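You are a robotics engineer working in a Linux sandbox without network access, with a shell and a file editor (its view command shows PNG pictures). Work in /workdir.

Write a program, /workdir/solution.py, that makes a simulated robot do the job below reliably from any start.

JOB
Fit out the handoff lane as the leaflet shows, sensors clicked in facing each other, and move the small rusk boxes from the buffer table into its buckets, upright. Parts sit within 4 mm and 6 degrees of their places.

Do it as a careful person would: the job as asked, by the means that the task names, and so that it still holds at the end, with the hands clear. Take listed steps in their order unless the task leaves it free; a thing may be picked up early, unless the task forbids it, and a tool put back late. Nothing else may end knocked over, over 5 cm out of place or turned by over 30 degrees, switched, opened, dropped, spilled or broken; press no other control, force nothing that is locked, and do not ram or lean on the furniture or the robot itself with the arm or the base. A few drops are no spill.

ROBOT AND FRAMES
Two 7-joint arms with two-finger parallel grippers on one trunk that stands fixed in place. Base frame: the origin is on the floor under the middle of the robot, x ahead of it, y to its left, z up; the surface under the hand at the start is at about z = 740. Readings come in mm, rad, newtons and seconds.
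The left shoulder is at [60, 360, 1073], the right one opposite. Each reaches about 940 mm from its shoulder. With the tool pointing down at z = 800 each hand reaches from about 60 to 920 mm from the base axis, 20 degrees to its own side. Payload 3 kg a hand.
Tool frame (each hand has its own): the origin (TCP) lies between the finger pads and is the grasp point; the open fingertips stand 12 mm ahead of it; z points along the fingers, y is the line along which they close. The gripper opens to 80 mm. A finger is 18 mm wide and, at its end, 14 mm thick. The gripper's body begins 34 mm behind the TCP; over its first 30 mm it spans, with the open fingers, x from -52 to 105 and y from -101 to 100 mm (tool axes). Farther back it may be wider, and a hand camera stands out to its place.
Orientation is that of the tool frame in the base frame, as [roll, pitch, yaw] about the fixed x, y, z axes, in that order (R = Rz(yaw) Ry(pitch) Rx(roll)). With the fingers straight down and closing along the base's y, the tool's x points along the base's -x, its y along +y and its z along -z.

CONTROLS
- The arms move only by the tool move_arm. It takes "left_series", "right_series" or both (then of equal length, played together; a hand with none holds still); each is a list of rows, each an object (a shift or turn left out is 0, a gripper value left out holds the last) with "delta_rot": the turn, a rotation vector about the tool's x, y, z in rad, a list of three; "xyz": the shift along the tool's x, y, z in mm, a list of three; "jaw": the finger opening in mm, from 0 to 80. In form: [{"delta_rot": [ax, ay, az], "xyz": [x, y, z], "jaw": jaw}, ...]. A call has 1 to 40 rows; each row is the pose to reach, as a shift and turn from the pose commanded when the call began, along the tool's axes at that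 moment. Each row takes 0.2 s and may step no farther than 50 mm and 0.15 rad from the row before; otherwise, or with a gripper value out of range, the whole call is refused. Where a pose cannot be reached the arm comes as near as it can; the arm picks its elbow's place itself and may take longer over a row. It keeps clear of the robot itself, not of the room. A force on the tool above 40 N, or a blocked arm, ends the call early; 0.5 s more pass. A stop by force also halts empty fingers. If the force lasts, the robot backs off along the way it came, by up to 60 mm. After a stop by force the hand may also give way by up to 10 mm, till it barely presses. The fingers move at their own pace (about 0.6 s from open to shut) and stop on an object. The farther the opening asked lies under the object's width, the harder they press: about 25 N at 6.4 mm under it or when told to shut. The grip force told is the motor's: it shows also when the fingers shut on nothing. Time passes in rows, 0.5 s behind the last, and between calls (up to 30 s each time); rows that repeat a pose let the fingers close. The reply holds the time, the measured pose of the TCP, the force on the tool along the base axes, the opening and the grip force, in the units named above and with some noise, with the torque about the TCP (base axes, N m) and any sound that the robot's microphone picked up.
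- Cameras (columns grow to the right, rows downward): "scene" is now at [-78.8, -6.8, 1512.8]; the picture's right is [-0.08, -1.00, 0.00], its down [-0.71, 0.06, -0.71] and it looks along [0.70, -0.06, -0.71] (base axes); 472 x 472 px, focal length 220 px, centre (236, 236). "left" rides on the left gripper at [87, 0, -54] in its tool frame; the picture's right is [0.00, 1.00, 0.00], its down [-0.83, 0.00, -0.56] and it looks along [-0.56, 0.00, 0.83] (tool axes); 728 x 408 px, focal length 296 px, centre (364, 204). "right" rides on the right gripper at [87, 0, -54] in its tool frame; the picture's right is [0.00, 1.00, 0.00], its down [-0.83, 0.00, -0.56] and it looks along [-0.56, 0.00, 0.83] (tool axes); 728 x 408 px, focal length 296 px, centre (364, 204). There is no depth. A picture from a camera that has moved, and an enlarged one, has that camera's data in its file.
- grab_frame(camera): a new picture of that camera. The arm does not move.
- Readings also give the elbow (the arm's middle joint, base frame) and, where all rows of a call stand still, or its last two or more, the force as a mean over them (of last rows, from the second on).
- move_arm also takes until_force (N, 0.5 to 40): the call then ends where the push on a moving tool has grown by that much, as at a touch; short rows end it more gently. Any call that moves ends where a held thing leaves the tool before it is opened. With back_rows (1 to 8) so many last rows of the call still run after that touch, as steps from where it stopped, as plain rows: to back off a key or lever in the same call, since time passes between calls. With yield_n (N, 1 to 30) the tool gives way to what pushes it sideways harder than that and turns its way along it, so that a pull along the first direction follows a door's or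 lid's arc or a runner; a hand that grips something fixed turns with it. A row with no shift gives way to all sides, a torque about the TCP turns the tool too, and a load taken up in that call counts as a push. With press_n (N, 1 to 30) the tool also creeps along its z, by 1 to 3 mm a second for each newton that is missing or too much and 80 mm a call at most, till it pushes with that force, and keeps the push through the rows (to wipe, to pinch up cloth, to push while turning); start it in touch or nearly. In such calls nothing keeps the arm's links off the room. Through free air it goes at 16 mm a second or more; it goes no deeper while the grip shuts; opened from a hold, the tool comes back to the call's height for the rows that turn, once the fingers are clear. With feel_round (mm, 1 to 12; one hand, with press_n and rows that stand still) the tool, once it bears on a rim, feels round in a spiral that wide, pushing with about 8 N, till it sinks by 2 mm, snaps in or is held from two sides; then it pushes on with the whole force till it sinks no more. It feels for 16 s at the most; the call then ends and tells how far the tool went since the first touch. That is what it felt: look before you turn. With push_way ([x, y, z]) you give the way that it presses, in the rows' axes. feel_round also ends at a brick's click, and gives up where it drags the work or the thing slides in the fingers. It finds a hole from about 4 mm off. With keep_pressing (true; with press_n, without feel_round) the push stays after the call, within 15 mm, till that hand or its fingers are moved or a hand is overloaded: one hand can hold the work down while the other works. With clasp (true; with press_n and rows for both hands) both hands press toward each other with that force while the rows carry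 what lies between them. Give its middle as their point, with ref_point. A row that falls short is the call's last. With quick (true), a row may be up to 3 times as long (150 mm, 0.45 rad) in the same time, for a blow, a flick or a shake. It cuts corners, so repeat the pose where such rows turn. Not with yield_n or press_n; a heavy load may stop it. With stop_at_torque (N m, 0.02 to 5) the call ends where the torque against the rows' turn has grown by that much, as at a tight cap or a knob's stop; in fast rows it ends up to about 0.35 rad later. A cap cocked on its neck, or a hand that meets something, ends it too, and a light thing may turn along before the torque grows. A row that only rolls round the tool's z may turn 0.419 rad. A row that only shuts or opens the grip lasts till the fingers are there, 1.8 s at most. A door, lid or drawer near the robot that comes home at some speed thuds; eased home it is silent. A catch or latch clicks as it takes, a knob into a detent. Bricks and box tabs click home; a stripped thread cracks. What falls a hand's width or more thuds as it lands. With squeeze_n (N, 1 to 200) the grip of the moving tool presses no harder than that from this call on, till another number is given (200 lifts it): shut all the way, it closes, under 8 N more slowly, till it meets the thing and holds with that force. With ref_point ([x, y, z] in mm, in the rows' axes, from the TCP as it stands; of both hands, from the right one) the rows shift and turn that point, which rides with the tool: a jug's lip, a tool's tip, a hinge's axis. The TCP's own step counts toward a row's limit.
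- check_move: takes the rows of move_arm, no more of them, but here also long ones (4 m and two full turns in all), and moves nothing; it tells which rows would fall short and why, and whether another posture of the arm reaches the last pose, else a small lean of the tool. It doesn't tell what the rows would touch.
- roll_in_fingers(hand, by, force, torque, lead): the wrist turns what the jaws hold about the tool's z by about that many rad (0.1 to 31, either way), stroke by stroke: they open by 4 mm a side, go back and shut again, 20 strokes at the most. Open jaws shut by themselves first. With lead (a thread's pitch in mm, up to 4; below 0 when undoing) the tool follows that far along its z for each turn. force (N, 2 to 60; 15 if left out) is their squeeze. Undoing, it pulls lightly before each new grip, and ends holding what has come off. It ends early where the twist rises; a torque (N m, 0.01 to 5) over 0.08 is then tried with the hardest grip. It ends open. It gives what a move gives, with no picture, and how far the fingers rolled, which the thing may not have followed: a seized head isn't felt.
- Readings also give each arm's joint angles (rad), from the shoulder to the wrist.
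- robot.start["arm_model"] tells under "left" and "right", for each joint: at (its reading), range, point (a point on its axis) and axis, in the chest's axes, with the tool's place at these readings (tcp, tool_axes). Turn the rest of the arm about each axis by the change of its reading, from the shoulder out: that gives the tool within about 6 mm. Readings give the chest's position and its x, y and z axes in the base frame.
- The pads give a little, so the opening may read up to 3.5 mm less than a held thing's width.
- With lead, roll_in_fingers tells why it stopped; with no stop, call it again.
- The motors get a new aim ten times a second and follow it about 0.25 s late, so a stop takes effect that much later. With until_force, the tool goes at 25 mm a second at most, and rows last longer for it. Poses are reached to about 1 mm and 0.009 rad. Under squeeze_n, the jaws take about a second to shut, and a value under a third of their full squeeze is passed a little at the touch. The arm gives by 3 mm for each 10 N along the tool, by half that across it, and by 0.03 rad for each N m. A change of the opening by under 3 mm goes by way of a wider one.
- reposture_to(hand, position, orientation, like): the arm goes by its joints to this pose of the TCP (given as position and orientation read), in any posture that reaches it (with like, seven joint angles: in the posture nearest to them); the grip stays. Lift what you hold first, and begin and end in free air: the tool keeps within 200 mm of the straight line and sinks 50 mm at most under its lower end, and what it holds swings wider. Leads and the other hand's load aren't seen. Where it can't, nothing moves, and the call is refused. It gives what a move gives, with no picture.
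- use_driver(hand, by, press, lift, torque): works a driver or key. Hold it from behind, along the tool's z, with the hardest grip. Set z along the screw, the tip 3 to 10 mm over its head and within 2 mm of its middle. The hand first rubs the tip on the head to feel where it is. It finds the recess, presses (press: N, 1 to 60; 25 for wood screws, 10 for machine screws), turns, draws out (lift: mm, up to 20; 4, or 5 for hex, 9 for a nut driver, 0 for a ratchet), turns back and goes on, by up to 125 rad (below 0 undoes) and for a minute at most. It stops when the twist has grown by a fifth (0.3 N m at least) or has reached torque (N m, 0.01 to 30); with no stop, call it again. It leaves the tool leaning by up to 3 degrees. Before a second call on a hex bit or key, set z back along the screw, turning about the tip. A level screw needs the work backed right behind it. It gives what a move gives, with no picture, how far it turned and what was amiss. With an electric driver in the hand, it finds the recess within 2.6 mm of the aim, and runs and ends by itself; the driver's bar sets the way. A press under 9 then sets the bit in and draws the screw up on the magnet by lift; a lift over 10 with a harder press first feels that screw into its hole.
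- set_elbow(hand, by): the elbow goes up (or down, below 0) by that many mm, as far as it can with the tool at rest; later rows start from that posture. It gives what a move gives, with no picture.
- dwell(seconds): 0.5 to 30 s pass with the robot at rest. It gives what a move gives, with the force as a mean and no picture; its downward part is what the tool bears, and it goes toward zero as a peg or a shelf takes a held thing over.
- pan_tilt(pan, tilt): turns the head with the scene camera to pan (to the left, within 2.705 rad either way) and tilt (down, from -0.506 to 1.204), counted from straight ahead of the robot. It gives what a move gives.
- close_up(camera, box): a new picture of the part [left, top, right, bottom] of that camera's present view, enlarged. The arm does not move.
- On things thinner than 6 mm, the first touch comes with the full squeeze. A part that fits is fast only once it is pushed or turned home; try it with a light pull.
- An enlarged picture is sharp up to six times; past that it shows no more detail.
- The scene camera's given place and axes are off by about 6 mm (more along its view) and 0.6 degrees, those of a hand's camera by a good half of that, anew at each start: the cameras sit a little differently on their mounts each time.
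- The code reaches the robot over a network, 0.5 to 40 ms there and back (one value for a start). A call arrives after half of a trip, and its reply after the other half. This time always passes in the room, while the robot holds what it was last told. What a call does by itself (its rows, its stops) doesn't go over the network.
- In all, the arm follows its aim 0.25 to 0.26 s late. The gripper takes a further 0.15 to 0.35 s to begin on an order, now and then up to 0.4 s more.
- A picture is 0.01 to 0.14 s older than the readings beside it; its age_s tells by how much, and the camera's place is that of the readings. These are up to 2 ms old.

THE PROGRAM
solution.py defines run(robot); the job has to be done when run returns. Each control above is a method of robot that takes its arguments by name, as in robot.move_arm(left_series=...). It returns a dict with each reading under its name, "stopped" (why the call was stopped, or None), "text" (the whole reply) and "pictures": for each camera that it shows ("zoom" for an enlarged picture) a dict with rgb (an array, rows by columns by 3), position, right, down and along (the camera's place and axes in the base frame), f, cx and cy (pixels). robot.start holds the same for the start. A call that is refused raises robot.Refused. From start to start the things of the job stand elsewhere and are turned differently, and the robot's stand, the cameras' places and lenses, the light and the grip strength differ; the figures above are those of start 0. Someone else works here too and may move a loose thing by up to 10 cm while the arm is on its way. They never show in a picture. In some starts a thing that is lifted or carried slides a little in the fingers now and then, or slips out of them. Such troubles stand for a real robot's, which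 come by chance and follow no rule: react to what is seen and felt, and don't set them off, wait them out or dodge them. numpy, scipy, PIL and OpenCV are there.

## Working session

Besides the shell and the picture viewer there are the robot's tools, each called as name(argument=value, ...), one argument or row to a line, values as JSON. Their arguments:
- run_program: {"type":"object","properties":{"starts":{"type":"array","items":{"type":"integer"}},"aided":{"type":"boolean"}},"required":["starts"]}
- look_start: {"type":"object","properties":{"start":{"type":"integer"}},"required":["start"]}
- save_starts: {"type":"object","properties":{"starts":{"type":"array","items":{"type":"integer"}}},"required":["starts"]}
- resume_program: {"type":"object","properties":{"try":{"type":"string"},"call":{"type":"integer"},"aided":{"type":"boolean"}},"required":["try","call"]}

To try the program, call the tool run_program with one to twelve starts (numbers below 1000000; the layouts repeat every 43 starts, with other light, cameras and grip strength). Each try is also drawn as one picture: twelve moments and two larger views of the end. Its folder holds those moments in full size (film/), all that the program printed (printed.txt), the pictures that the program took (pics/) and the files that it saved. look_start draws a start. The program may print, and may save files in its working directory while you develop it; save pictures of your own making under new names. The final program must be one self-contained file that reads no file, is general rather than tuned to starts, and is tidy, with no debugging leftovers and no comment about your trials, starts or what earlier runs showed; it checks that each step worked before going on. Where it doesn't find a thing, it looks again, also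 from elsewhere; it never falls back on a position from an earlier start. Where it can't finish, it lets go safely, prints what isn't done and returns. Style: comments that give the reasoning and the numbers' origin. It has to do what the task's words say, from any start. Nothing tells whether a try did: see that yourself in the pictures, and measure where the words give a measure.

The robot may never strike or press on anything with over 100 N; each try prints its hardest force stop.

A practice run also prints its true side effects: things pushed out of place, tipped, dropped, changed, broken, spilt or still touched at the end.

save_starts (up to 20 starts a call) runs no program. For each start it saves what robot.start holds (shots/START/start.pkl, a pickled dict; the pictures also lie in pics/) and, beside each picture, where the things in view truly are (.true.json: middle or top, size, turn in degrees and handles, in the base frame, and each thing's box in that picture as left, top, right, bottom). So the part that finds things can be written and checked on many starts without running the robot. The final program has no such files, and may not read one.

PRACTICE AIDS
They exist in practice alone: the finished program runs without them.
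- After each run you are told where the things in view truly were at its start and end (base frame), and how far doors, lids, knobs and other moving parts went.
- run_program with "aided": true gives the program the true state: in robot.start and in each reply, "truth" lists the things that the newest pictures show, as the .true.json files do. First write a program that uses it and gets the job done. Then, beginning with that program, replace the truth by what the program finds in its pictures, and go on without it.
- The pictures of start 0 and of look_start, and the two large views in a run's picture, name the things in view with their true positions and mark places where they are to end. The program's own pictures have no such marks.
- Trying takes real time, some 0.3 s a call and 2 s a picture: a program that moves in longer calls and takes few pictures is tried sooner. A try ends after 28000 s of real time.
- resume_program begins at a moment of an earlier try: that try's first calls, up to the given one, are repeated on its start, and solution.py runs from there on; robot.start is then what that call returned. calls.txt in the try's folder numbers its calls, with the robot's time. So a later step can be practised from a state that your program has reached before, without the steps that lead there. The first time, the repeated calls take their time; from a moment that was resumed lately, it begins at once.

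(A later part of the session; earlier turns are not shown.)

View /tmp/m2.png

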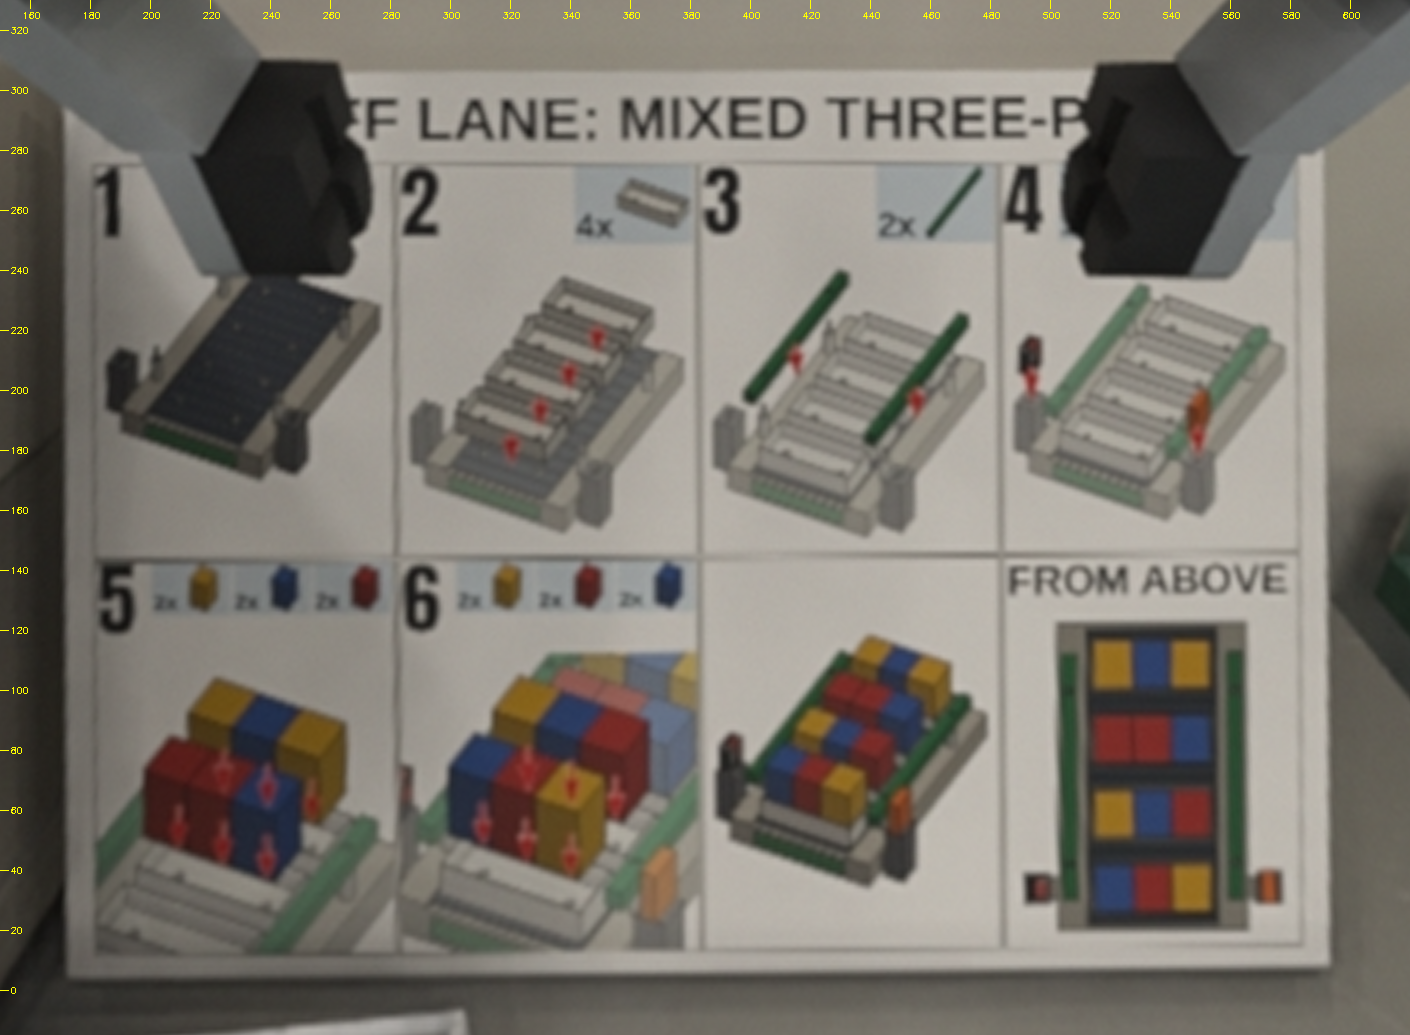

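View /tmp/m1.png

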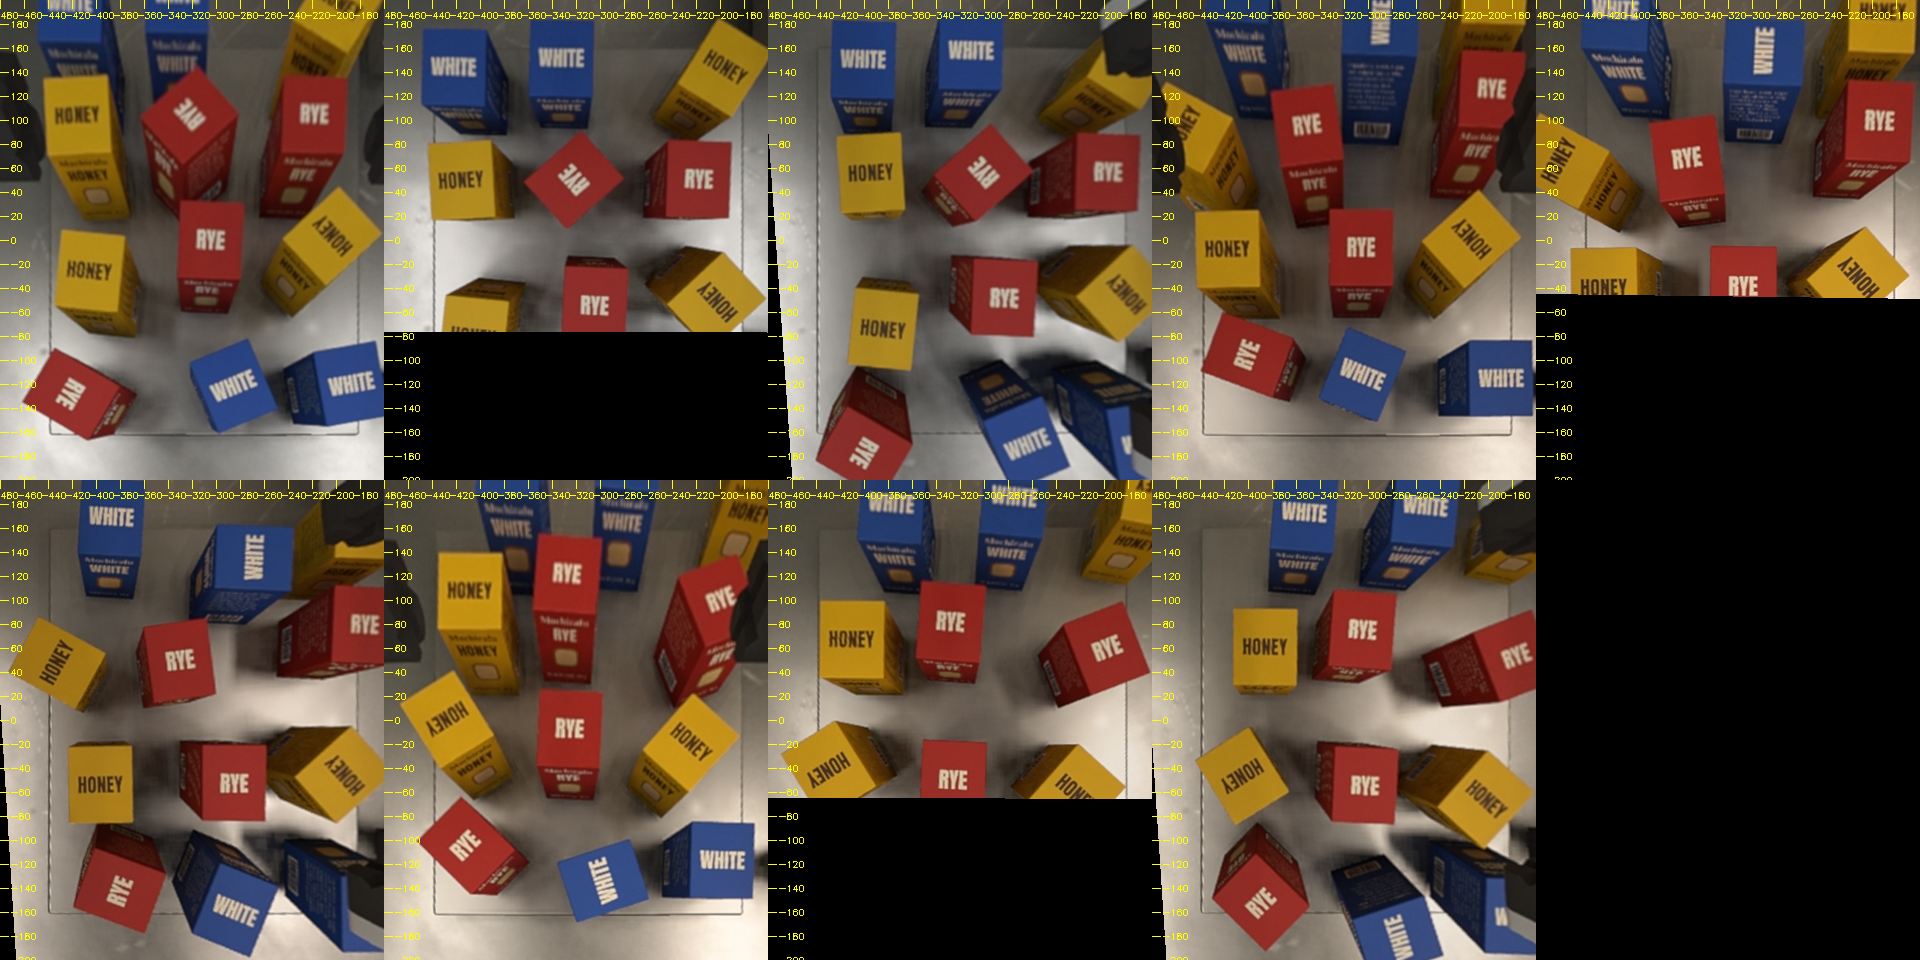

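```bash
cd /workdir && ls && wc -l src/* dev/*.py && cat src/a_geometry.py src/b_models.py
```

```text
dev
pics
runs
shots
solution.py
src
start0
   135 src/a_geometry.py
   194 src/b_models.py
   235 src/c_vision.py
   137 src/d_arm.py
   109 src/e_cell.py
    32 dev/ba0.py
    47 dev/base.py
     6 dev/build.py
   117 dev/geo.py
    50 dev/load.py
    21 dev/m1.py
    32 dev/m2.py
    18 dev/m3.py
    10 dev/m4.py
     9 dev/m5.py
    38 dev/m6.py
    26 dev/m7.py
    16 dev/m8.py
    12 dev/mont.py
    18 dev/rec.py
   810 dev/sol.py
    36 dev/x1.py
    25 dev/x2.py
  2133 total
"""Fits out the handoff lane as its leaflet shows and fills the buckets with rusk boxes.

The program finds the lane, calibrates both hand cameras on it, reads the leaflet and
maps the loose parts. Then it fills the places one by one in the leaflet's order: it plans
a grip that is free at both ends, looks at the part just before taking it, measures it
in the fingers, sets it down under a force guard and checks it in a picture.

Lengths are in mm and angles in rad. Poses are 4 x 4 matrices (or stacks of them) in the
lane frame: its origin is on the floor under the middle of the belt's studs, x points to
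the machine, y to the left and z up.
"""
import itertools

import cv2
import numpy as np
from numpy.linalg import inv, norm
from scipy.spatial.transform import Rotation

# --------------------------------------------------------------------------- geometry

X, Y, Z = np.eye(3)
CORNERS = np.array(list(itertools.product((-1.0, 1.0), repeat=3)))


def pose(position=(0, 0, 0), turn=(0, 0, 0)):
    """The pose with this position and rotation vector; either may be a stack."""
    position, turn = np.broadcast_arrays(np.array(position, float), np.array(turn, float))
    poses = np.zeros(position.shape[:-1] + (4, 4))
    matrices = Rotation.from_rotvec(turn.reshape(-1, 3).copy()).as_matrix()
    poses[..., :3, :3] = matrices.reshape(position.shape + (3,))
    poses[..., :3, 3] = position
    poses[..., 3, 3] = 1
    return poses


def raised(frame, by):
    return pose(np.multiply.outer(by, Z)) @ frame


def turn_of(poses):
    """The rotation vector of a pose, or those of a stack."""
    return Rotation.from_matrix(poses[..., :3, :3].copy()).as_rotvec()


def apply(frame, points):
    return np.asarray(points, float) @ frame[:3, :3].T + frame[:3, 3]


def unit(vectors):
    return vectors / np.maximum(norm(vectors, axis=-1, keepdims=True), 1e-9)


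def dot(a, b):
    return np.sum(a * b, axis=-1)


def wrapped(angle, middle=0.0):
    return (angle - middle + np.pi) % (2 * np.pi) - np.pi + middle


def ramp(value, zero, one):
    """Rises from 0 at `zero` to 1 at `one`; these may come in either order."""
    return np.clip((value - zero) / (one - zero), 0, 1)


class Solids:
    """A set of cuboids, given by their poses and half sizes."""

    def __init__(self, poses, halves):
        self.poses = np.reshape(poses, (-1, 4, 4))
        self.halves = np.reshape(halves, (-1, 3))

    @classmethod
    def spanning(cls, *spans):
        """Cuboids along the axes, each as (x from, to, y from, to, z from, to)."""
        spans = np.array(spans, float).reshape(-1, 3, 2)
        return cls(pose(spans.mean(2)), np.ptp(spans, axis=2) / 2)

    def __add__(self, other):
        return Solids(np.vstack([self.poses, other.poses]), np.vstack([self.halves, other.halves]))

    def moved(self, frames):
        """A copy of the set at each of these poses."""
        frames = np.reshape(frames, (-1, 1, 4, 4))
        return Solids(frames @ self.poses, np.tile(self.halves, (len(frames), 1)))

    def corners(self):
        local = CORNERS * self.halves[:, None]
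        return local @ self.poses[:, :3, :3].swapaxes(1, 2) + self.poses[:, None, :3, 3]

    def bounds(self):
        reach = dot(abs(self.poses[:, :3, :3]), self.halves[:, None])
        return self.poses[:, :3, 3] - reach, self.poses[:, :3, 3] + reach

    def gaps(self, other, far):
        """Each cuboid's distance from the other set, up to `far`; overlaps count below 0.

        It is the widest gap along the 15 separating axes, so it never overstates.
        """
        (low, high), (other_low, other_high) = self.bounds(), other.bounds()
        near = np.ones((len(low), len(other_low)), bool)
        for k in range(3):
            near &= low[:, k, None] < other_high[:, k] + far
            near &= high[:, k, None] > other_low[:, k] - far
        i, j = np.nonzero(near)
        back = self.poses[i, :3, :3].swapaxes(1, 2)
        theirs = (back @ other.poses[j, :3, :3]).swapaxes(1, 2)
        offset = back @ (other.poses[j, :3, 3] - self.poses[i, :3, 3])[..., None]
        ours = np.broadcast_to(np.eye(3), theirs.shape)
        crossed = np.cross(ours[:, :, None], theirs[:, None]).reshape(-1, 9, 3)
        crossed[dot(crossed, crossed) < 1e-6] = X
        axes = np.concatenate([ours, theirs, unit(crossed)], axis=1)
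        apart = (abs(axes @ offset) - abs(axes) @ self.halves[i, :, None]
                 - abs(axes @ theirs.swapaxes(1, 2)) @ other.halves[j, :, None])
        gaps = np.full(len(low), float(far))
        np.minimum.at(gaps, i, apart.max(axis=(1, 2)))
        return gaps

    def gaps_at(self, frames, other, far=25):
        """The whole set's distance from the other one at each of these poses."""
        gaps = self.moved(frames).gaps(other, far)
        return gaps.reshape(np.shape(frames)[:-2] + (len(self.poses),)).min(-1)

    def hide(self, eye, points, grow=0.0):
        """Which points the cuboids, grown by so much all round, hide from the eye."""
        axes = self.poses[:, :3, :3]
        start = (eye - self.poses[:, None, :3, 3]) @ axes
        rays = (points - eye) @ axes + 1e-9
        halves = self.halves[:, None] + grow
        first, second = (-halves - start) / rays, (halves - start) / rays
        enter, leave = np.minimum(first, second).max(2), np.maximum(first, second).min(2)
        return ((enter < leave) & (enter < 1) & (leave > 0)).any(0)


NOTHING = Solids(np.zeros((0, 4, 4)), np.zeros((0, 3)))


# ------------------------------------------------------------- the cell and its parts
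# The sizes were measured in calibrated hand-camera pictures. The lane, the machine, the
# leaflet's stand, the sensor holder and the buffer table are built onto one bench.

BENCH, BELT = 740.0, 780.0            # heights; the buffer table is level with the belt
ROWS = (117.0, 39.0, -39.0, -117.0)   # x of the pairs of studs, from the machine end on
RAIL_Y, RAIL_Z = 87.0, 814.0          # the rails lie on the shoulders of four posts
SOCKET_X, SOCKET_Y, SOCKET_Z = -117.0, 122.0, 820.0
BENCH_AREA = (-445, 400, -695, 695)
BUFFER_AREA = (-162, 162, 188, 450)
LANE_AREA = (-160, 160, -100, 100)
LEAFLET = pose((233.4, 0, BENCH), Y * np.radians(30))  # its face is this frame's plane x = 0

STUDS = [(x, y) for x in ROWS for y in (40, -40)]
POSTS = [(x, y) for x in (90, -90) for y in (RAIL_Y, -RAIL_Y)]
SOCKETS = [(SOCKET_X, y) for y in (SOCKET_Y, -SOCKET_Y)]


def column(x, y, half_x, half_y, bottom, top):
    return x - half_x, x + half_x, y - half_y, y + half_y, bottom, top


FIXTURES = Solids.spanning(
    (*BENCH_AREA, 600, BENCH), (*LANE_AREA, BENCH, BELT), (*BUFFER_AREA, BENCH, BELT),
    (161, 500, -153, 153, BENCH, 1016),       # the machine
    (185, 500, -125, 125, 1016, 1150),        # its film roll
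    column(165, -410, 20, 50, BENCH, 757),    # the sensor holder
    *(column(*at, 3.5, 3.5, BELT, 788) for at in STUDS),
    *(column(*at, 7, 7, BELT, RAIL_Z) for at in POSTS),
    *(column(*at, 3, 3, RAIL_Z, 832) for at in POSTS),
    *(column(*at, 17, 14, BENCH, SOCKET_Z) for at in SOCKETS),
) + Solids.spanning((0, 60, -600, -170, 0, 312)).moved(LEAFLET)

# The hand behind the fingers, in the tool frame.
PALM = Solids.spanning(
    (-19, 19, -102, 102, -64, -34), (-32, 32, -104, 104, -110, -64),   # gripper body
    (-52, -29, -16, 16, -79, -43),                                     # its plug
    (-46, 46, -46, 46, -300, -107), (-30, 30, -90, 0, -150, -110),     # wrist
    (19, 85, -8, 8, -100, -68),                                        # camera stalk
) + Solids.spanning((-13, 13, -13, 13, -13, 13)).moved(pose((93, 0, -65.5), Y * -0.6))
CAMERA = pose((86.7, 0, -53.7), Y * -0.5971) @ pose(turn=Z * np.pi / 2)  # as designed
PAD_HALF, PAD_TIP, PAD_HEEL = 9.0, 12.0, -5.0


def fingers(jaw):
    """Both fingers at this opening: 14 mm thick at the tip, slanting out to 26 mm."""
    tiers = ((PAD_HALF, 16.5, 4, PAD_TIP), (10, 21, -8, 4), (10.5, 26, -34, -8))
    return Solids.spanning(*(
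        column(0, side * (jaw + thick) / 2, half, thick / 2, back, front)
        for half, thick, back, front in tiers for side in (1, -1)))


def line(start, end, spacing=5.0):
    """Samples of a straight edge, as pairs of point and direction; corners are left out."""
    start, along = np.array(start, float), np.subtract(end, start)
    count = int(np.clip(norm(along) / spacing, 3, 30))
    points = start + along * (np.arange(count)[:, None] + 0.7) / (count + 0.4)
    return np.stack([points, np.tile(unit(along), (count, 1))], axis=1)


def ring(x, y, z, radius, count=12):
    """Samples of a level circle."""
    turns = pose(turn=np.outer(np.arange(count) * 2 * np.pi / count, Z))
    return np.stack([turns[:, :3, 0] * radius + (x, y, z), turns[:, :3, 1]], axis=1)


def outline(span, spacing=5.0):
    """Samples of the edges of a cuboid, or of a rectangle where the span is flat."""
    corners = sorted(set(itertools.product(*np.reshape(span, (3, 2)))))
    return np.vstack([line(a, b, spacing) for a, b in itertools.combinations(corners, 2)
                      if np.count_nonzero(np.subtract(a, b)) == 1])


def surface(span, count=4):
    """A grid of points on each face of a cuboid, or on a rectangle where the span is flat."""
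    span = np.reshape(span, (3, 2)).astype(float)
    inner = [np.linspace(low, high, 2 * count + 1)[1::2] for low, high in span]
    points = [point for k in range(3) if np.all(np.delete(np.ptp(span, axis=1), k) > 0)
              for point in itertools.product(*inner[:k], span[k], *inner[k + 1:])]
    return np.unique(points, axis=0)


# The lane's sharp edges: socket mouths, stud heads, the belt's sides and its slat joints.
LANE_EDGES = np.vstack(
    [outline(column(*at, 17, 14, SOCKET_Z, SOCKET_Z), 2) for at in SOCKETS]
    + [outline(column(*at, 8.5, 5.4, SOCKET_Z, SOCKET_Z), 2) for at in SOCKETS]
    + [line((-150, y, BELT), (150, y, BELT)) for y in (69, -69)]
    + [line((x, -65, BELT), (x, 65, BELT), 14) for x in range(-130, 131, 26)])


class Grips:
    """All ways to hold a part across one pair of its faces, with what speaks against each.

    `span` is the slab between the pads and `axis` the way across it. The tool's poses, in
    the part's frame, come from a grid of points on the face and directions in its plane.
    """

    def __init__(self, kind, axis, span, cost):
        span = np.reshape(span, (3, 2)).astype(float)
        middle, halves = span.mean(1), np.ptp(span, axis=1) / 2
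        self.width, self.across = 2 * halves[axis], np.eye(3)[axis]
        self.hand = PALM + fingers(self.width + 6)
        ticks = [self.ticks(half) for half in halves]
        ticks[axis] = [0]
        points = middle + np.array(list(itertools.product(*ticks)))
        level = [pose(turn=Z * turn) for turn in np.pi / 2 * np.array([(1, 3), (0, 2)][axis])]
        leans = pose(turn=np.outer(np.radians(np.arange(0, 360, 7.5)), Y))
        tools = (pose(points)[:, None, None] @ np.array(level)[:, None] @ leans).reshape(-1, 4, 4)

        pad = surface((-PAD_HALF, PAD_HALF, 0, 0, PAD_HEEL, PAD_TIP), 5)
        pads = pad @ tools[:, :3, :3].swapaxes(1, 2) + tools[:, None, :3, 3]
        depth = np.delete(halves - abs(pads - middle), axis, axis=2).min(2)
        cover = (depth > 0).mean(1)
        in_camera = kind.marks @ inv(tools @ CAMERA)[:, :3].swapaxes(1, 2)
        in_sight = (abs(in_camera[..., :2]) < in_camera[..., 2:] * (1.1, 0.6)).all(2).any(1)
        usable = (cover > 0.45) & in_sight
        usable[usable] = self.hand.gaps_at(tools[usable], kind.solids, 3) > 2
        # A pad well inside the face forgives a slide; a grip over the middle does not sag.
        lever = norm((tools[:, :3, 3] - kind.middle)[:, :2], axis=1)
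        costs = cost + 2 * (1 - cover) + 1.5 * ramp(depth.mean(1), 14, 0) + lever / 40
        self.tools, self.costs = tools[usable], costs[usable]

    @staticmethod
    def ticks(half):
        """Grid lines across a face: closer together near its borders."""
        inward = np.array([0, 3, 6, 10, 14, 19, 40, 60, 80, 95, 110])
        inward = inward[inward < half - 2]
        return np.unique(np.r_[0, half - inward, inward - half])


class Kind:
    """A kind of part. Its frame has the origin under its middle as it stands upright.

    core: the span of its main cuboid; extra: further spans, such as a tenon
    paint: (colour, points) that tell it from other things
    faces: (axis, span, cost) for each way to take it between the pads
    marks: points of which one must show when it is held, to fix its place in the hand
    """

    def __init__(self, name, colour, core, faces, spans=None, edges=(), paint=(), marks=None,
                 turns=(0, np.pi)):
        self.name, self.colour = name, colour
        self.core = Solids.spanning(core)
        self.middle = self.core.poses[0, :3, 3]
        self.solids = Solids.spanning(*(spans or [core]))
        self.edges = np.vstack([outline(core), *edges])
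        self.paint = [(colour, surface(core)), *paint]
        self.marks = np.array([(*mark, 1) for mark in marks or [self.middle]], float)
        self.twins = pose(turn=np.outer(turns, Z))   # turns that leave it looking the same
        self.grips = [Grips(self, *face) for face in faces]
        # How it can rest on each of its sides, with its middle over the origin; upright first.
        sides = pose(turn=np.pi / 2 * np.array([0 * X, X, -X, Y, -Y, 2 * X])) @ pose(-self.middle)
        self.rests = [raised(side, -self.solids.moved(side).bounds()[0][:, 2].min()) for side in sides]


def box_kind(colour):
    core = (-24, 24, -20, 20, 0, 75)
    return Kind(colour + " box", colour, core, [(0, core, 0), (1, core, 0)])


def bucket_kind():
    core = (-28.5, 28.5, -65, 65, 0, 33)
    sides = [column(x, 0, 1, 65, 10, 33) for x in (27.5, -27.5)]
    ends = [column(0, y, 28.5, 1, 10, 33) for y in (64, -64)]
    faces = [(0, core, 0)] + [(0, side, 0) for side in sides] + [(1, end, 0) for end in ends]
    edges = [outline(column(0, 0, 26.5, 63, 33, 33)), outline(column(0, 0, 26.5, 63, 10, 10)),
             ring(0, 40, 10, 4.15), ring(0, -40, 10, 4.15)]
    return Kind("bucket", "grey", core, faces, [core[:5] + (10,)] + sides + ends, edges)


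def rail_kind():
    core = (-130, 130, -8, 8, 0, 20)
    holes = [(90, 0, 20), (-90, 0, 20)]
    return Kind("rail", "green", core, [(1, core, 0)],
                edges=[ring(*hole, 3.5, 20) for hole in holes], marks=holes)


def sensor_kind(name, colour, core, front, patches):
    """A sensor looks along its x; `front` is its lens or plate, and it stands on a tenon."""
    tenon = (-5, 5, -8, 8, 0, 14)
    thickened = (core[0], front[1], *core[2:])
    return Kind(name, colour, core, [(1, core, 0), (0, thickened, 1.5)], [core, front, tenon],
                [outline(tenon, 2), outline(core, 2)] + [outline(span, 2) for _, span in patches],
                [(shade, surface(span)) for shade, span in patches], turns=(0,))


BOXES = {colour: box_kind(colour) for colour in ("red", "yellow", "blue")}
BUCKET, RAIL = bucket_kind(), rail_kind()
EYE = sensor_kind("eye", "black", (-10, 10, -15, 15, 14, 58), (10, 12, -10, 10, 32.5, 52.5),
                  [("red", (1, 9, -9, 9, 58.2, 58.2))])
REFLECTOR = sensor_kind("reflector", "orange", (-6, 6, -18, 18, 14, 64), (6, 7.5, -15, 15, 24, 60),
                        [("grey", (7.5, 7.5, -15, 15, 24, 60))])
```

```bash
cd /workdir && cat src/c_vision.py src/d_arm.py
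```

```text
# ----------------------------------------------------------------------------- vision

# Hue (middle and half width, degrees) and least saturation of the printed colours, wide
# enough for the cameras' colour casts and for faces in shade.
HUES = {"red": (2, 14, 0.5), "orange": (22, 11, 0.55), "yellow": (42, 12, 0.6),
        "green": (135, 25, 0.35), "blue": (221, 14, 0.45)}


class View:
    """A picture, its camera's pose, and the fingers that stand in it."""

    def __init__(self, picture, camera, hand=NOTHING):
        self.rgb = np.asarray(picture["rgb"], np.float32)
        self.focal = picture["f"]
        self.centre = np.array([picture["cx"], picture["cy"]]) - 0.5   # as a pixel's index
        self.size = np.array(self.rgb.shape[1::-1])
        self.camera, self.hand = camera, hand
        self.layers = {}

    @property
    def eye(self):
        return self.camera[:3, 3]

    def pixels(self, points, frame=None):
        """Where points fall in the picture; those behind the camera fall far outside it."""
        local = apply(inv(self.camera) if frame is None else frame, points)
        depth = local[..., 2:]
        return np.where(depth > 10, local[..., :2] / np.maximum(depth, 10) * self.focal
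                        + self.centre, -1e4)

    def inside(self, pixels, margin=3):
        return ((pixels > margin) & (pixels < self.size - 1 - margin)).all(-1)

    def shows(self, points, others=NOTHING):
        """Which points are in the picture and hidden neither by the fingers nor by `others`."""
        return (self.inside(self.pixels(points)) & ~self.hand.hide(self.eye, points, 1.0)
                & ~others.hide(self.eye, points, -0.4))

    def tones(self, blur):
        """The picture blurred by about so many pixels, and lifted so that the grain in dark
        places does not pass for contrast."""
        blur = 0.6 * 1.5 ** round(np.log(max(blur / 0.6, 1)) / np.log(1.5))
        if blur not in self.layers:
            self.layers[blur] = cv2.GaussianBlur(self.rgb, (0, 0), blur) + 25
        return self.layers[blur]

    def colour(self, name):
        """How much each pixel has this colour, from 0 to 1."""
        if name not in self.layers:
            smooth = cv2.GaussianBlur(self.rgb, (0, 0), 0.8) + 2
            hue, saturation, value = cv2.split(cv2.cvtColor(smooth, cv2.COLOR_RGB2HSV))
            if name in HUES:
                middle, width, least = HUES[name]
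                off = abs((hue - middle + 180) % 360 - 180)
                share = ramp(off, width + 3, width - 3) * ramp(saturation, least - 0.1, least)
            elif name == "belt":   # bluer than the steel that fills most of the picture
                blueness = np.log(smooth[..., 2] / smooth[..., 0])
                share = (ramp(blueness - np.median(blueness), 0.08, 0.2)
                         * ramp(saturation, 0.55, 0.45))
            elif name == "black":
                share = ramp(value, 75, 50)
            else:
                share = ramp(saturation, 0.45, 0.3) * ramp(value, 35, 55)
            self.layers[name] = share.astype(np.float32)
        return self.layers[name]

    def clear(self):
        """1 where the picture shows the room, 0 where it shows the fingers."""
        if "clear" not in self.layers:
            mask = np.ones(self.rgb.shape[:2], np.float32)
            for corners in self.pixels(self.hand.corners()):
                cv2.fillConvexPoly(mask, cv2.convexHull(corners.astype(np.int32)), 0)
            self.layers["clear"] = cv2.erode(mask, np.ones((9, 9)), borderValue=0)
        return self.layers["clear"]


def sample(layer, pixels, how=cv2.INTER_LINEAR):
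    """A layer's values at a 2-D array of pixels."""
    return cv2.remap(layer, pixels.astype(np.float32), None, how, borderMode=cv2.BORDER_REPLICATE)


def rectangles(views, area, height, size, colour, cell=2.0, count=12):
    """Likely places of a level rectangle at this height, best first, as (score, pose).

    Every view is laid onto that plane, where only edges that really lie in it coincide.
    Edges are kept as vectors of twice their angle, so that texture averages to nothing.
    """
    margin = max(size) / 2 + 4 * cell
    xs, ys = (np.arange(low - margin, high + margin, cell / 2) for low, high in (area[:2], area[2:]))
    plane = np.dstack([*np.meshgrid(xs, ys), np.full((len(ys), len(xs)), height)])
    total = np.zeros(plane.shape[:2] + (4,), np.float32)
    for view in views:
        pixels = view.pixels(plane)
        tones = np.log(sample(view.tones(0.6), pixels) + 1)
        gx, gy = (cv2.Sobel(tones, -1, *order, scale=1 / 8) for order in ((1, 0), (0, 1)))
        along, skew, power = (cv2.GaussianBlur(layer.mean(2), (0, 0), 1.2) for layer in
                              (gx * gx - gy * gy, 2 * gx * gy, gx * gx + gy * gy))
        power += 0.015 ** 2   # the slope of the grain; clearly steeper edges all count alike
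        layers = np.dstack([along / power, skew / power, sample(view.colour(colour), pixels),
                            np.ones_like(power)])
        total += layers * sample(view.clear(), pixels)[..., None]
    maps = (total[..., :3] / np.maximum(total[..., 3:], 1))[::2, ::2]

    long, short = (max(2, round(side / cell)) for side in size)
    half = int(norm(maps.shape[:2]) / 2)
    middle = (np.array(maps.shape[1::-1]) - 1) / 2
    found = []
    for angle in np.linspace(0, np.pi, int(np.clip(1.5 * max(long, short), 24, 90)), False):
        turn = pose(turn=Z * angle)[:2, :2]
        warp = np.c_[turn, middle - turn @ (half, half)]
        turned = cv2.warpAffine(maps, warp, (2 * half, 2 * half),
                                flags=cv2.INTER_LINEAR | cv2.WARP_INVERSE_MAP)
        across = turned[..., 0] * float(np.cos(2 * angle)) + turned[..., 1] * float(np.sin(2 * angle))
        ends, flanks = cv2.blur(across, (1, short | 1)), cv2.blur(-across, (long | 1, 1))
        sides = [np.roll(layer, way * round(side / cell / 2), axis)
                 for layer, side, axis in ((ends, size[0], 1), (flanks, size[1], 0)) for way in (1, -1)]
        filled = cv2.blur(turned[..., 2], (long | 1, short | 1))
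        score = (sum(sides) + np.minimum.reduce(sides)) / 5 * np.minimum(filled / 0.6, 1)
        for row, col in np.argwhere((score > 0.2) & (score == cv2.dilate(score, np.ones((7, 7))))):
            x, y = warp @ (col, row, 1) * cell + (xs[0], ys[0])
            if area[0] < x < area[1] and area[2] < y < area[3]:
                found.append((float(score[row, col]), x, y, angle))
    best = []
    for score, x, y, angle in sorted(found, reverse=True):
        if len(best) < count and all(norm(at[:2, 3] - (x, y)) > min(size) / 2 for _, at in best):
            best.append((score, pose((x, y, height), Z * angle)))
    return best


def crossings(view, pixels, normals, reach, keep=5):
    """The strongest edges that cross each normal within `reach` pixels of its point: their
    offsets along it and their weights, from 0 to 1."""
    step = max(0.5, reach / 30)
    offsets = step * np.arange(-int(reach / step) - 5, int(reach / step) + 6)
    lines = pixels[:, None] + offsets[:, None] * normals[:, None]
    sideways = normals[:, None, ::-1] * (1, -1) * max(1.2, step)
    profile = sum(sample(view.tones(step), lines + k * sideways, cv2.INTER_CUBIC) for k in (-1, 0, 1))
    slope = norm(profile[:, 2:] - profile[:, :-2], axis=2)
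    before, here, after = slope[:, :-2], slope[:, 1:-1], slope[:, 2:]
    contrast = norm((profile[:, 3:-1] - profile[:, 1:-3]) / profile[:, 2:-2], axis=2)
    weights = contrast ** 2 / (contrast ** 2 + 0.05 ** 2) * ((here >= before) & (here > after))
    summits = offsets[2:-2] + step * (before - after) / np.minimum(2 * (before - 2 * here + after), -1e-6)
    best = np.argsort(-weights, axis=1)[:, :keep]
    return np.take_along_axis(summits, best, 1), np.take_along_axis(weights, best, 1)


def align(views, edges, frames, guess, spread):
    """Finds the unknowns that lay a model's edges onto those in the pictures.

    edges: for each view, the samples that it shows
    frames(unknowns): for each view, the model's pose in the camera's frame
    spread: how far each unknown may be from the guess (one standard deviation)
    Returns the unknowns and, for each sample, how well it is borne out (0 to 1).

    Each sample has several candidate edges, so the search is by sampling (cross-entropy),
    which is not caught by print or by the second edge of a thin wall; least squares on the
    edges that it settled on gives the last tenths of a millimetre.
    """
    def project(unknowns, shift=0.0):
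        return [view.pixels(samples[:, 0] + shift * samples[:, 1], frame)
                for view, samples, frame in zip(views, edges, frames(unknowns))]

    def agreement(offsets, tolerance):
        misses = ((offsets[..., None] - marks) / tolerance[:, None]).astype(np.float32)
        return weights / (1 + misses * misses)

    pixels = project(guess)
    normals = [unit(ahead - at)[:, ::-1] * (1, -1) for at, ahead in zip(pixels, project(guess, 0.1))]
    slopes = np.stack([dot(np.vstack(project(guess + nudge / 100)) - np.vstack(pixels), np.vstack(normals))
                       for nudge in np.diag(spread)], axis=1) * 100
    # An edge is found to half a pixel, and the models are true to a quarter of a millimetre.
    finest = np.concatenate([np.maximum(0.5, 0.25 * view.focal / apply(frame, samples[:, 0])[:, 2])
                             for view, samples, frame in zip(views, edges, frames(guess))])
    reaches = np.split(2.5 * norm(slopes, axis=1) + 3 * finest, np.cumsum([len(e) for e in edges]))
    marks, weights = map(np.vstack, zip(*(
        crossings(view, at, normal, np.percentile(reach, 80))
        for view, at, normal, reach in zip(views, pixels, normals, reaches))))

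    random = np.random.default_rng(0)
    mean, scatter = np.zeros(len(spread)), np.eye(len(spread))
    some = random.permutation(len(slopes))[:400]
    for _ in range(12):
        wobble = np.sqrt(dot(slopes @ scatter, slopes))
        if np.all(wobble < finest):
            break
        tries = random.multivariate_normal(mean, scatter, 400)
        misses = (((tries @ slopes[some].T)[..., None] - marks[some])
                  / np.hypot(finest, wobble / 3)[some, None]).astype(np.float32)
        scores = (weights[some] / (1 + misses * misses)).max(2).mean(1) - 0.002 * dot(tries, tries)
        best = tries[np.argsort(-scores)[:20]]
        mean, scatter = best.mean(0), 0.25 * scatter + np.cov(best.T)
    for widen in (2, 2, 1.5, 1.5, 1, 1, 1):
        fits = agreement(slopes @ mean, finest * widen)
        chosen = np.take_along_axis(marks, fits.argmax(1)[:, None], 1)[:, 0]
        # Neighbouring samples share their errors, so some ten of them count as one.
        trust = slopes.T * fits.max(1) ** 2 / finest ** 2 / 10
        mean = np.linalg.solve(trust @ slopes + np.eye(len(mean)), trust @ chosen)
    return guess + mean * spread, agreement(slopes @ mean, finest * 1.5).max(1)


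def fit(kind, guess, views, spread, others, pivot=None):
    """A part's pose in these views, and the evidence for it, from 0 to 1.

    `spread` holds the three shifts and three turns by which the guess may be off, along
    and about the axes of `pivot` (if left out: the lane's axes at the part's middle).
    """
    pivot = pose(apply(guess, kind.middle)) if pivot is None else pivot

    def placed(change):
        return pivot @ pose(change[:3], change[3:]) @ inv(pivot) @ guess

    def shown(view, points):
        at = placed(change)
        return view.shows(apply(at, points), others + kind.solids.moved(at))

    change = np.zeros(6)
    for narrowing in (1, 0.25):
        sights = [(view, kind.edges[shown(view, kind.edges[:, 0])]) for view in views]
        sights = [(view, edges) for view, edges in sights if len(edges) > len(kind.edges) / 12]
        if not sights:
            return guess, 0.0
        views, edges = zip(*sights)
        change, agreement = align(
            views, edges, lambda change: [inv(view.camera) @ placed(change) for view in views],
            change, narrowing * np.array(spread, float))
    paint = 1.0
    for colour, points in kind.paint:
        shares = np.concatenate([
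            sample(view.colour(colour), view.pixels(apply(placed(change), points))[None])[0][
                shown(view, points)] for view in views])
        if len(shares):
            paint = min(paint, shares.mean() / 0.6)   # print and marks cover up to 40 %
    return placed(change), agreement.mean() * paint


# ------------------------------------------------------------------------------- arms

DOWN = pose(turn=Y * np.pi)   # fingers down, closing along y, the camera on the near side
# Link lengths, from robot.start["arm_model"]: shoulder to elbow, elbow to wrist, the wrist's
# offset from the tool's axis and its distance behind the TCP; and the angle by which the
# forearm's axis points below the line from elbow to wrist.
UPPER_ARM, FOREARM, WRIST_OFFSET, WRIST_BACK, FOREARM_KINK = 326.6, 392.8, 88.0, 207.0, 0.212
ROW_SHIFT, ROW_TURN = 45.0, 0.135   # a tenth under what one row may step


def aimed(position, heading=0.0, pitch=0.0):
    """A tool pose with this heading; a pitch above 0 swings the fingers back from it."""
    return pose(position, np.multiply.outer(heading, Z)) @ DOWN @ pose(
        turn=np.multiply.outer(pitch, Y))


def lean_of(tools):
    """The angle between the fingers and straight down."""
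    return np.arccos(np.clip(-tools[..., 2, 2], -1, 1))


class Arm:
    """One arm with its hand camera. `readings` is the latest reply, shared by both arms."""

    def __init__(self, robot, side, readings):
        self.robot, self.side, self.readings = robot, side, readings
        model = robot.start["arm_model"][side]
        self.shoulder = np.add(robot.start["chest position"], model["point"][0])
        low, high = model["range"][6]
        self.mid_roll = (low + high) / 2 * (1 if side == "left" else -1)   # mirrored joints
        self.max_roll = (high - low) / 2
        self.lane = pose()      # the lane's frame in this arm's readings
        self.mount = CAMERA     # the camera in the tool frame

    @property
    def tool(self):
        turn = Rotation.from_euler("xyz", self.readings[self.side + "_orientation"])
        return inv(self.lane) @ pose(self.readings[self.side + "_position"], turn.as_rotvec())

    @property
    def jaw(self):
        return self.readings[self.side + "_grip_width"]

    @property
    def force(self):
        return np.array(self.readings[self.side + "_contact_force"]) @ self.lane[:3, :3]

    def posture(self, tools):
        """Spare reach, wrist bend and wrist roll at these poses, with the elbow upright.

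        The wrist lies off the tool's axis on the forearm's side, and the forearm's direction
        follows from the wrist's place; a few rounds settle the two.
        """
        tools = self.lane @ tools
        along = tools[..., :3, 2]
        flange = tools[..., :3, 3] - WRIST_BACK * along - self.shoulder
        outward = forearm = unit(flange * (1, 1, 0))
        for _ in range(5):
            offset = unit(forearm - dot(forearm, along)[..., None] * along)
            wrist = flange - WRIST_OFFSET * offset
            span = norm(wrist, axis=-1)
            cosine = (span ** 2 + FOREARM ** 2 - UPPER_ARM ** 2) / (2 * span * FOREARM)
            dip = np.arccos(np.clip(cosine, -1, 1)) + FOREARM_KINK - np.arcsin(wrist[..., 2] / span)
            forearm = unit(wrist * (1, 1, 0)) * np.cos(dip)[..., None] - Z * np.sin(dip)[..., None]
        bend = np.arccos(dot(forearm, along)) * (dot(offset, outward) > 0.2)
        ahead = -tools[..., :3, 0]
        roll = np.arctan2(dot(np.cross(ahead, offset), along), dot(offset, ahead))
        spare = np.minimum(UPPER_ARM + FOREARM - span, span - 230)   # 230: the elbow's stop
        return spare, bend, wrapped(roll, self.mid_roll)

    def strain(self, tools, ease=1.0):
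        """A cost for each pose: infinite near the end of reach, a straight wrist or the
        wrist's stops, and growing toward them. A smaller `ease` narrows those margins."""
        spare, bend, roll = self.posture(tools)
        slack = self.max_roll - abs(roll - self.mid_roll)
        cost = ramp(spare, 30, 0) + ramp(bend, 0.7, 0.3) + ramp(slack, 0.6, 0.2) + abs(roll) / 20
        return np.where((spare > 6 * ease) & (bend > 0.35 * ease) & (slack > 0.25 * ease),
                        cost, np.inf)

    def coordinates(self, tool):
        """Position, heading and lean, with the heading counted the way the wrist can turn."""
        turn = tool @ inv(DOWN)
        heading = np.arctan2(turn[1, 0] - turn[0, 1], turn[0, 0] + turn[1, 1])
        lean = turn_of(pose(turn=-Z * heading) @ turn)
        outward = tool[:3, 3] - apply(inv(self.lane), self.shoulder)
        expected = np.arctan2(outward[1], outward[0]) + self.posture(tool)[2]
        return np.r_[tool[:3, 3], wrapped(heading, expected), lean[:2]]

    def path(self, start, end, step=ROW_SHIFT):
        """Rows from one pose to another, with a soft start and stop.

        Heading and lean change apart, so a part that is upright at both ends stays so.
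        """
        start, end = self.coordinates(start), self.coordinates(end)
        way = end - start
        count = int(np.ceil(max(norm(way[:3]) / step, (abs(way[3]) + norm(way[4:])) / ROW_TURN)))
        steps = np.r_[0.3, 0.7, np.ones(count - 2), 0.7, 0.3] if count > 1 else np.ones(2)
        rows = start + np.outer(np.cumsum(steps) / steps.sum(), way)
        leans = np.c_[rows[:, 4:], np.zeros(len(rows))]
        return pose(rows[:, :3], np.outer(rows[:, 3], Z)) @ pose(turn=leans) @ DOWN

    def play(self, tools, jaw=None, **options):
        """Moves through these poses; tells whether that went through without a stop.

        The rows count from the measured pose, so each call takes out the last one's error.
        """
        for first in range(0, len(tools), 40):
            steps = inv(self.tool) @ np.array(tools[first:first + 40])
            rows = [{"xyz": step[:3, 3].tolist(), "delta_rot": turn_of(step).tolist()}
                    for step in steps]
            if jaw is not None:
                rows[0]["jaw"] = float(np.clip(jaw, 0, 80))
            self.readings.update(self.robot.move_arm(**{self.side + "_series": rows}, **options))
            if self.readings["stopped"]:
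                return False
        return True

    def move(self, tool, step=ROW_SHIFT, jaw=None, **options):
        return self.play(self.path(self.tool, tool, step), jaw, **options)

    def view(self, points=None):
        """A picture from the hand camera, enlarged about these points if any are given."""
        tool = self.tool
        camera, hand = tool @ self.mount, fingers(self.jaw).moved(tool)
        if points is None:
            picture = self.robot.grab_frame(camera=self.side)["pictures"][self.side]
        else:
            lens = View(self.robot.start["pictures"][self.side], camera)
            pixels = np.clip(lens.pixels(points), 0, lens.size)
            # A sixth of the picture is the most that stays sharp; the rest is margin.
            half = lens.size / 2 * np.clip(((np.ptp(pixels, axis=0) + 30) / lens.size).max(), 0.2, 1)
            middle = np.clip((pixels.min(0) + pixels.max(0)) / 2, half, lens.size - half)
            box = np.round(np.r_[middle - half, middle + half]).astype(int).tolist()
            picture = self.robot.close_up(camera=self.side, box=box)["pictures"]["zoom"]
        return View(picture, camera, hand)
```

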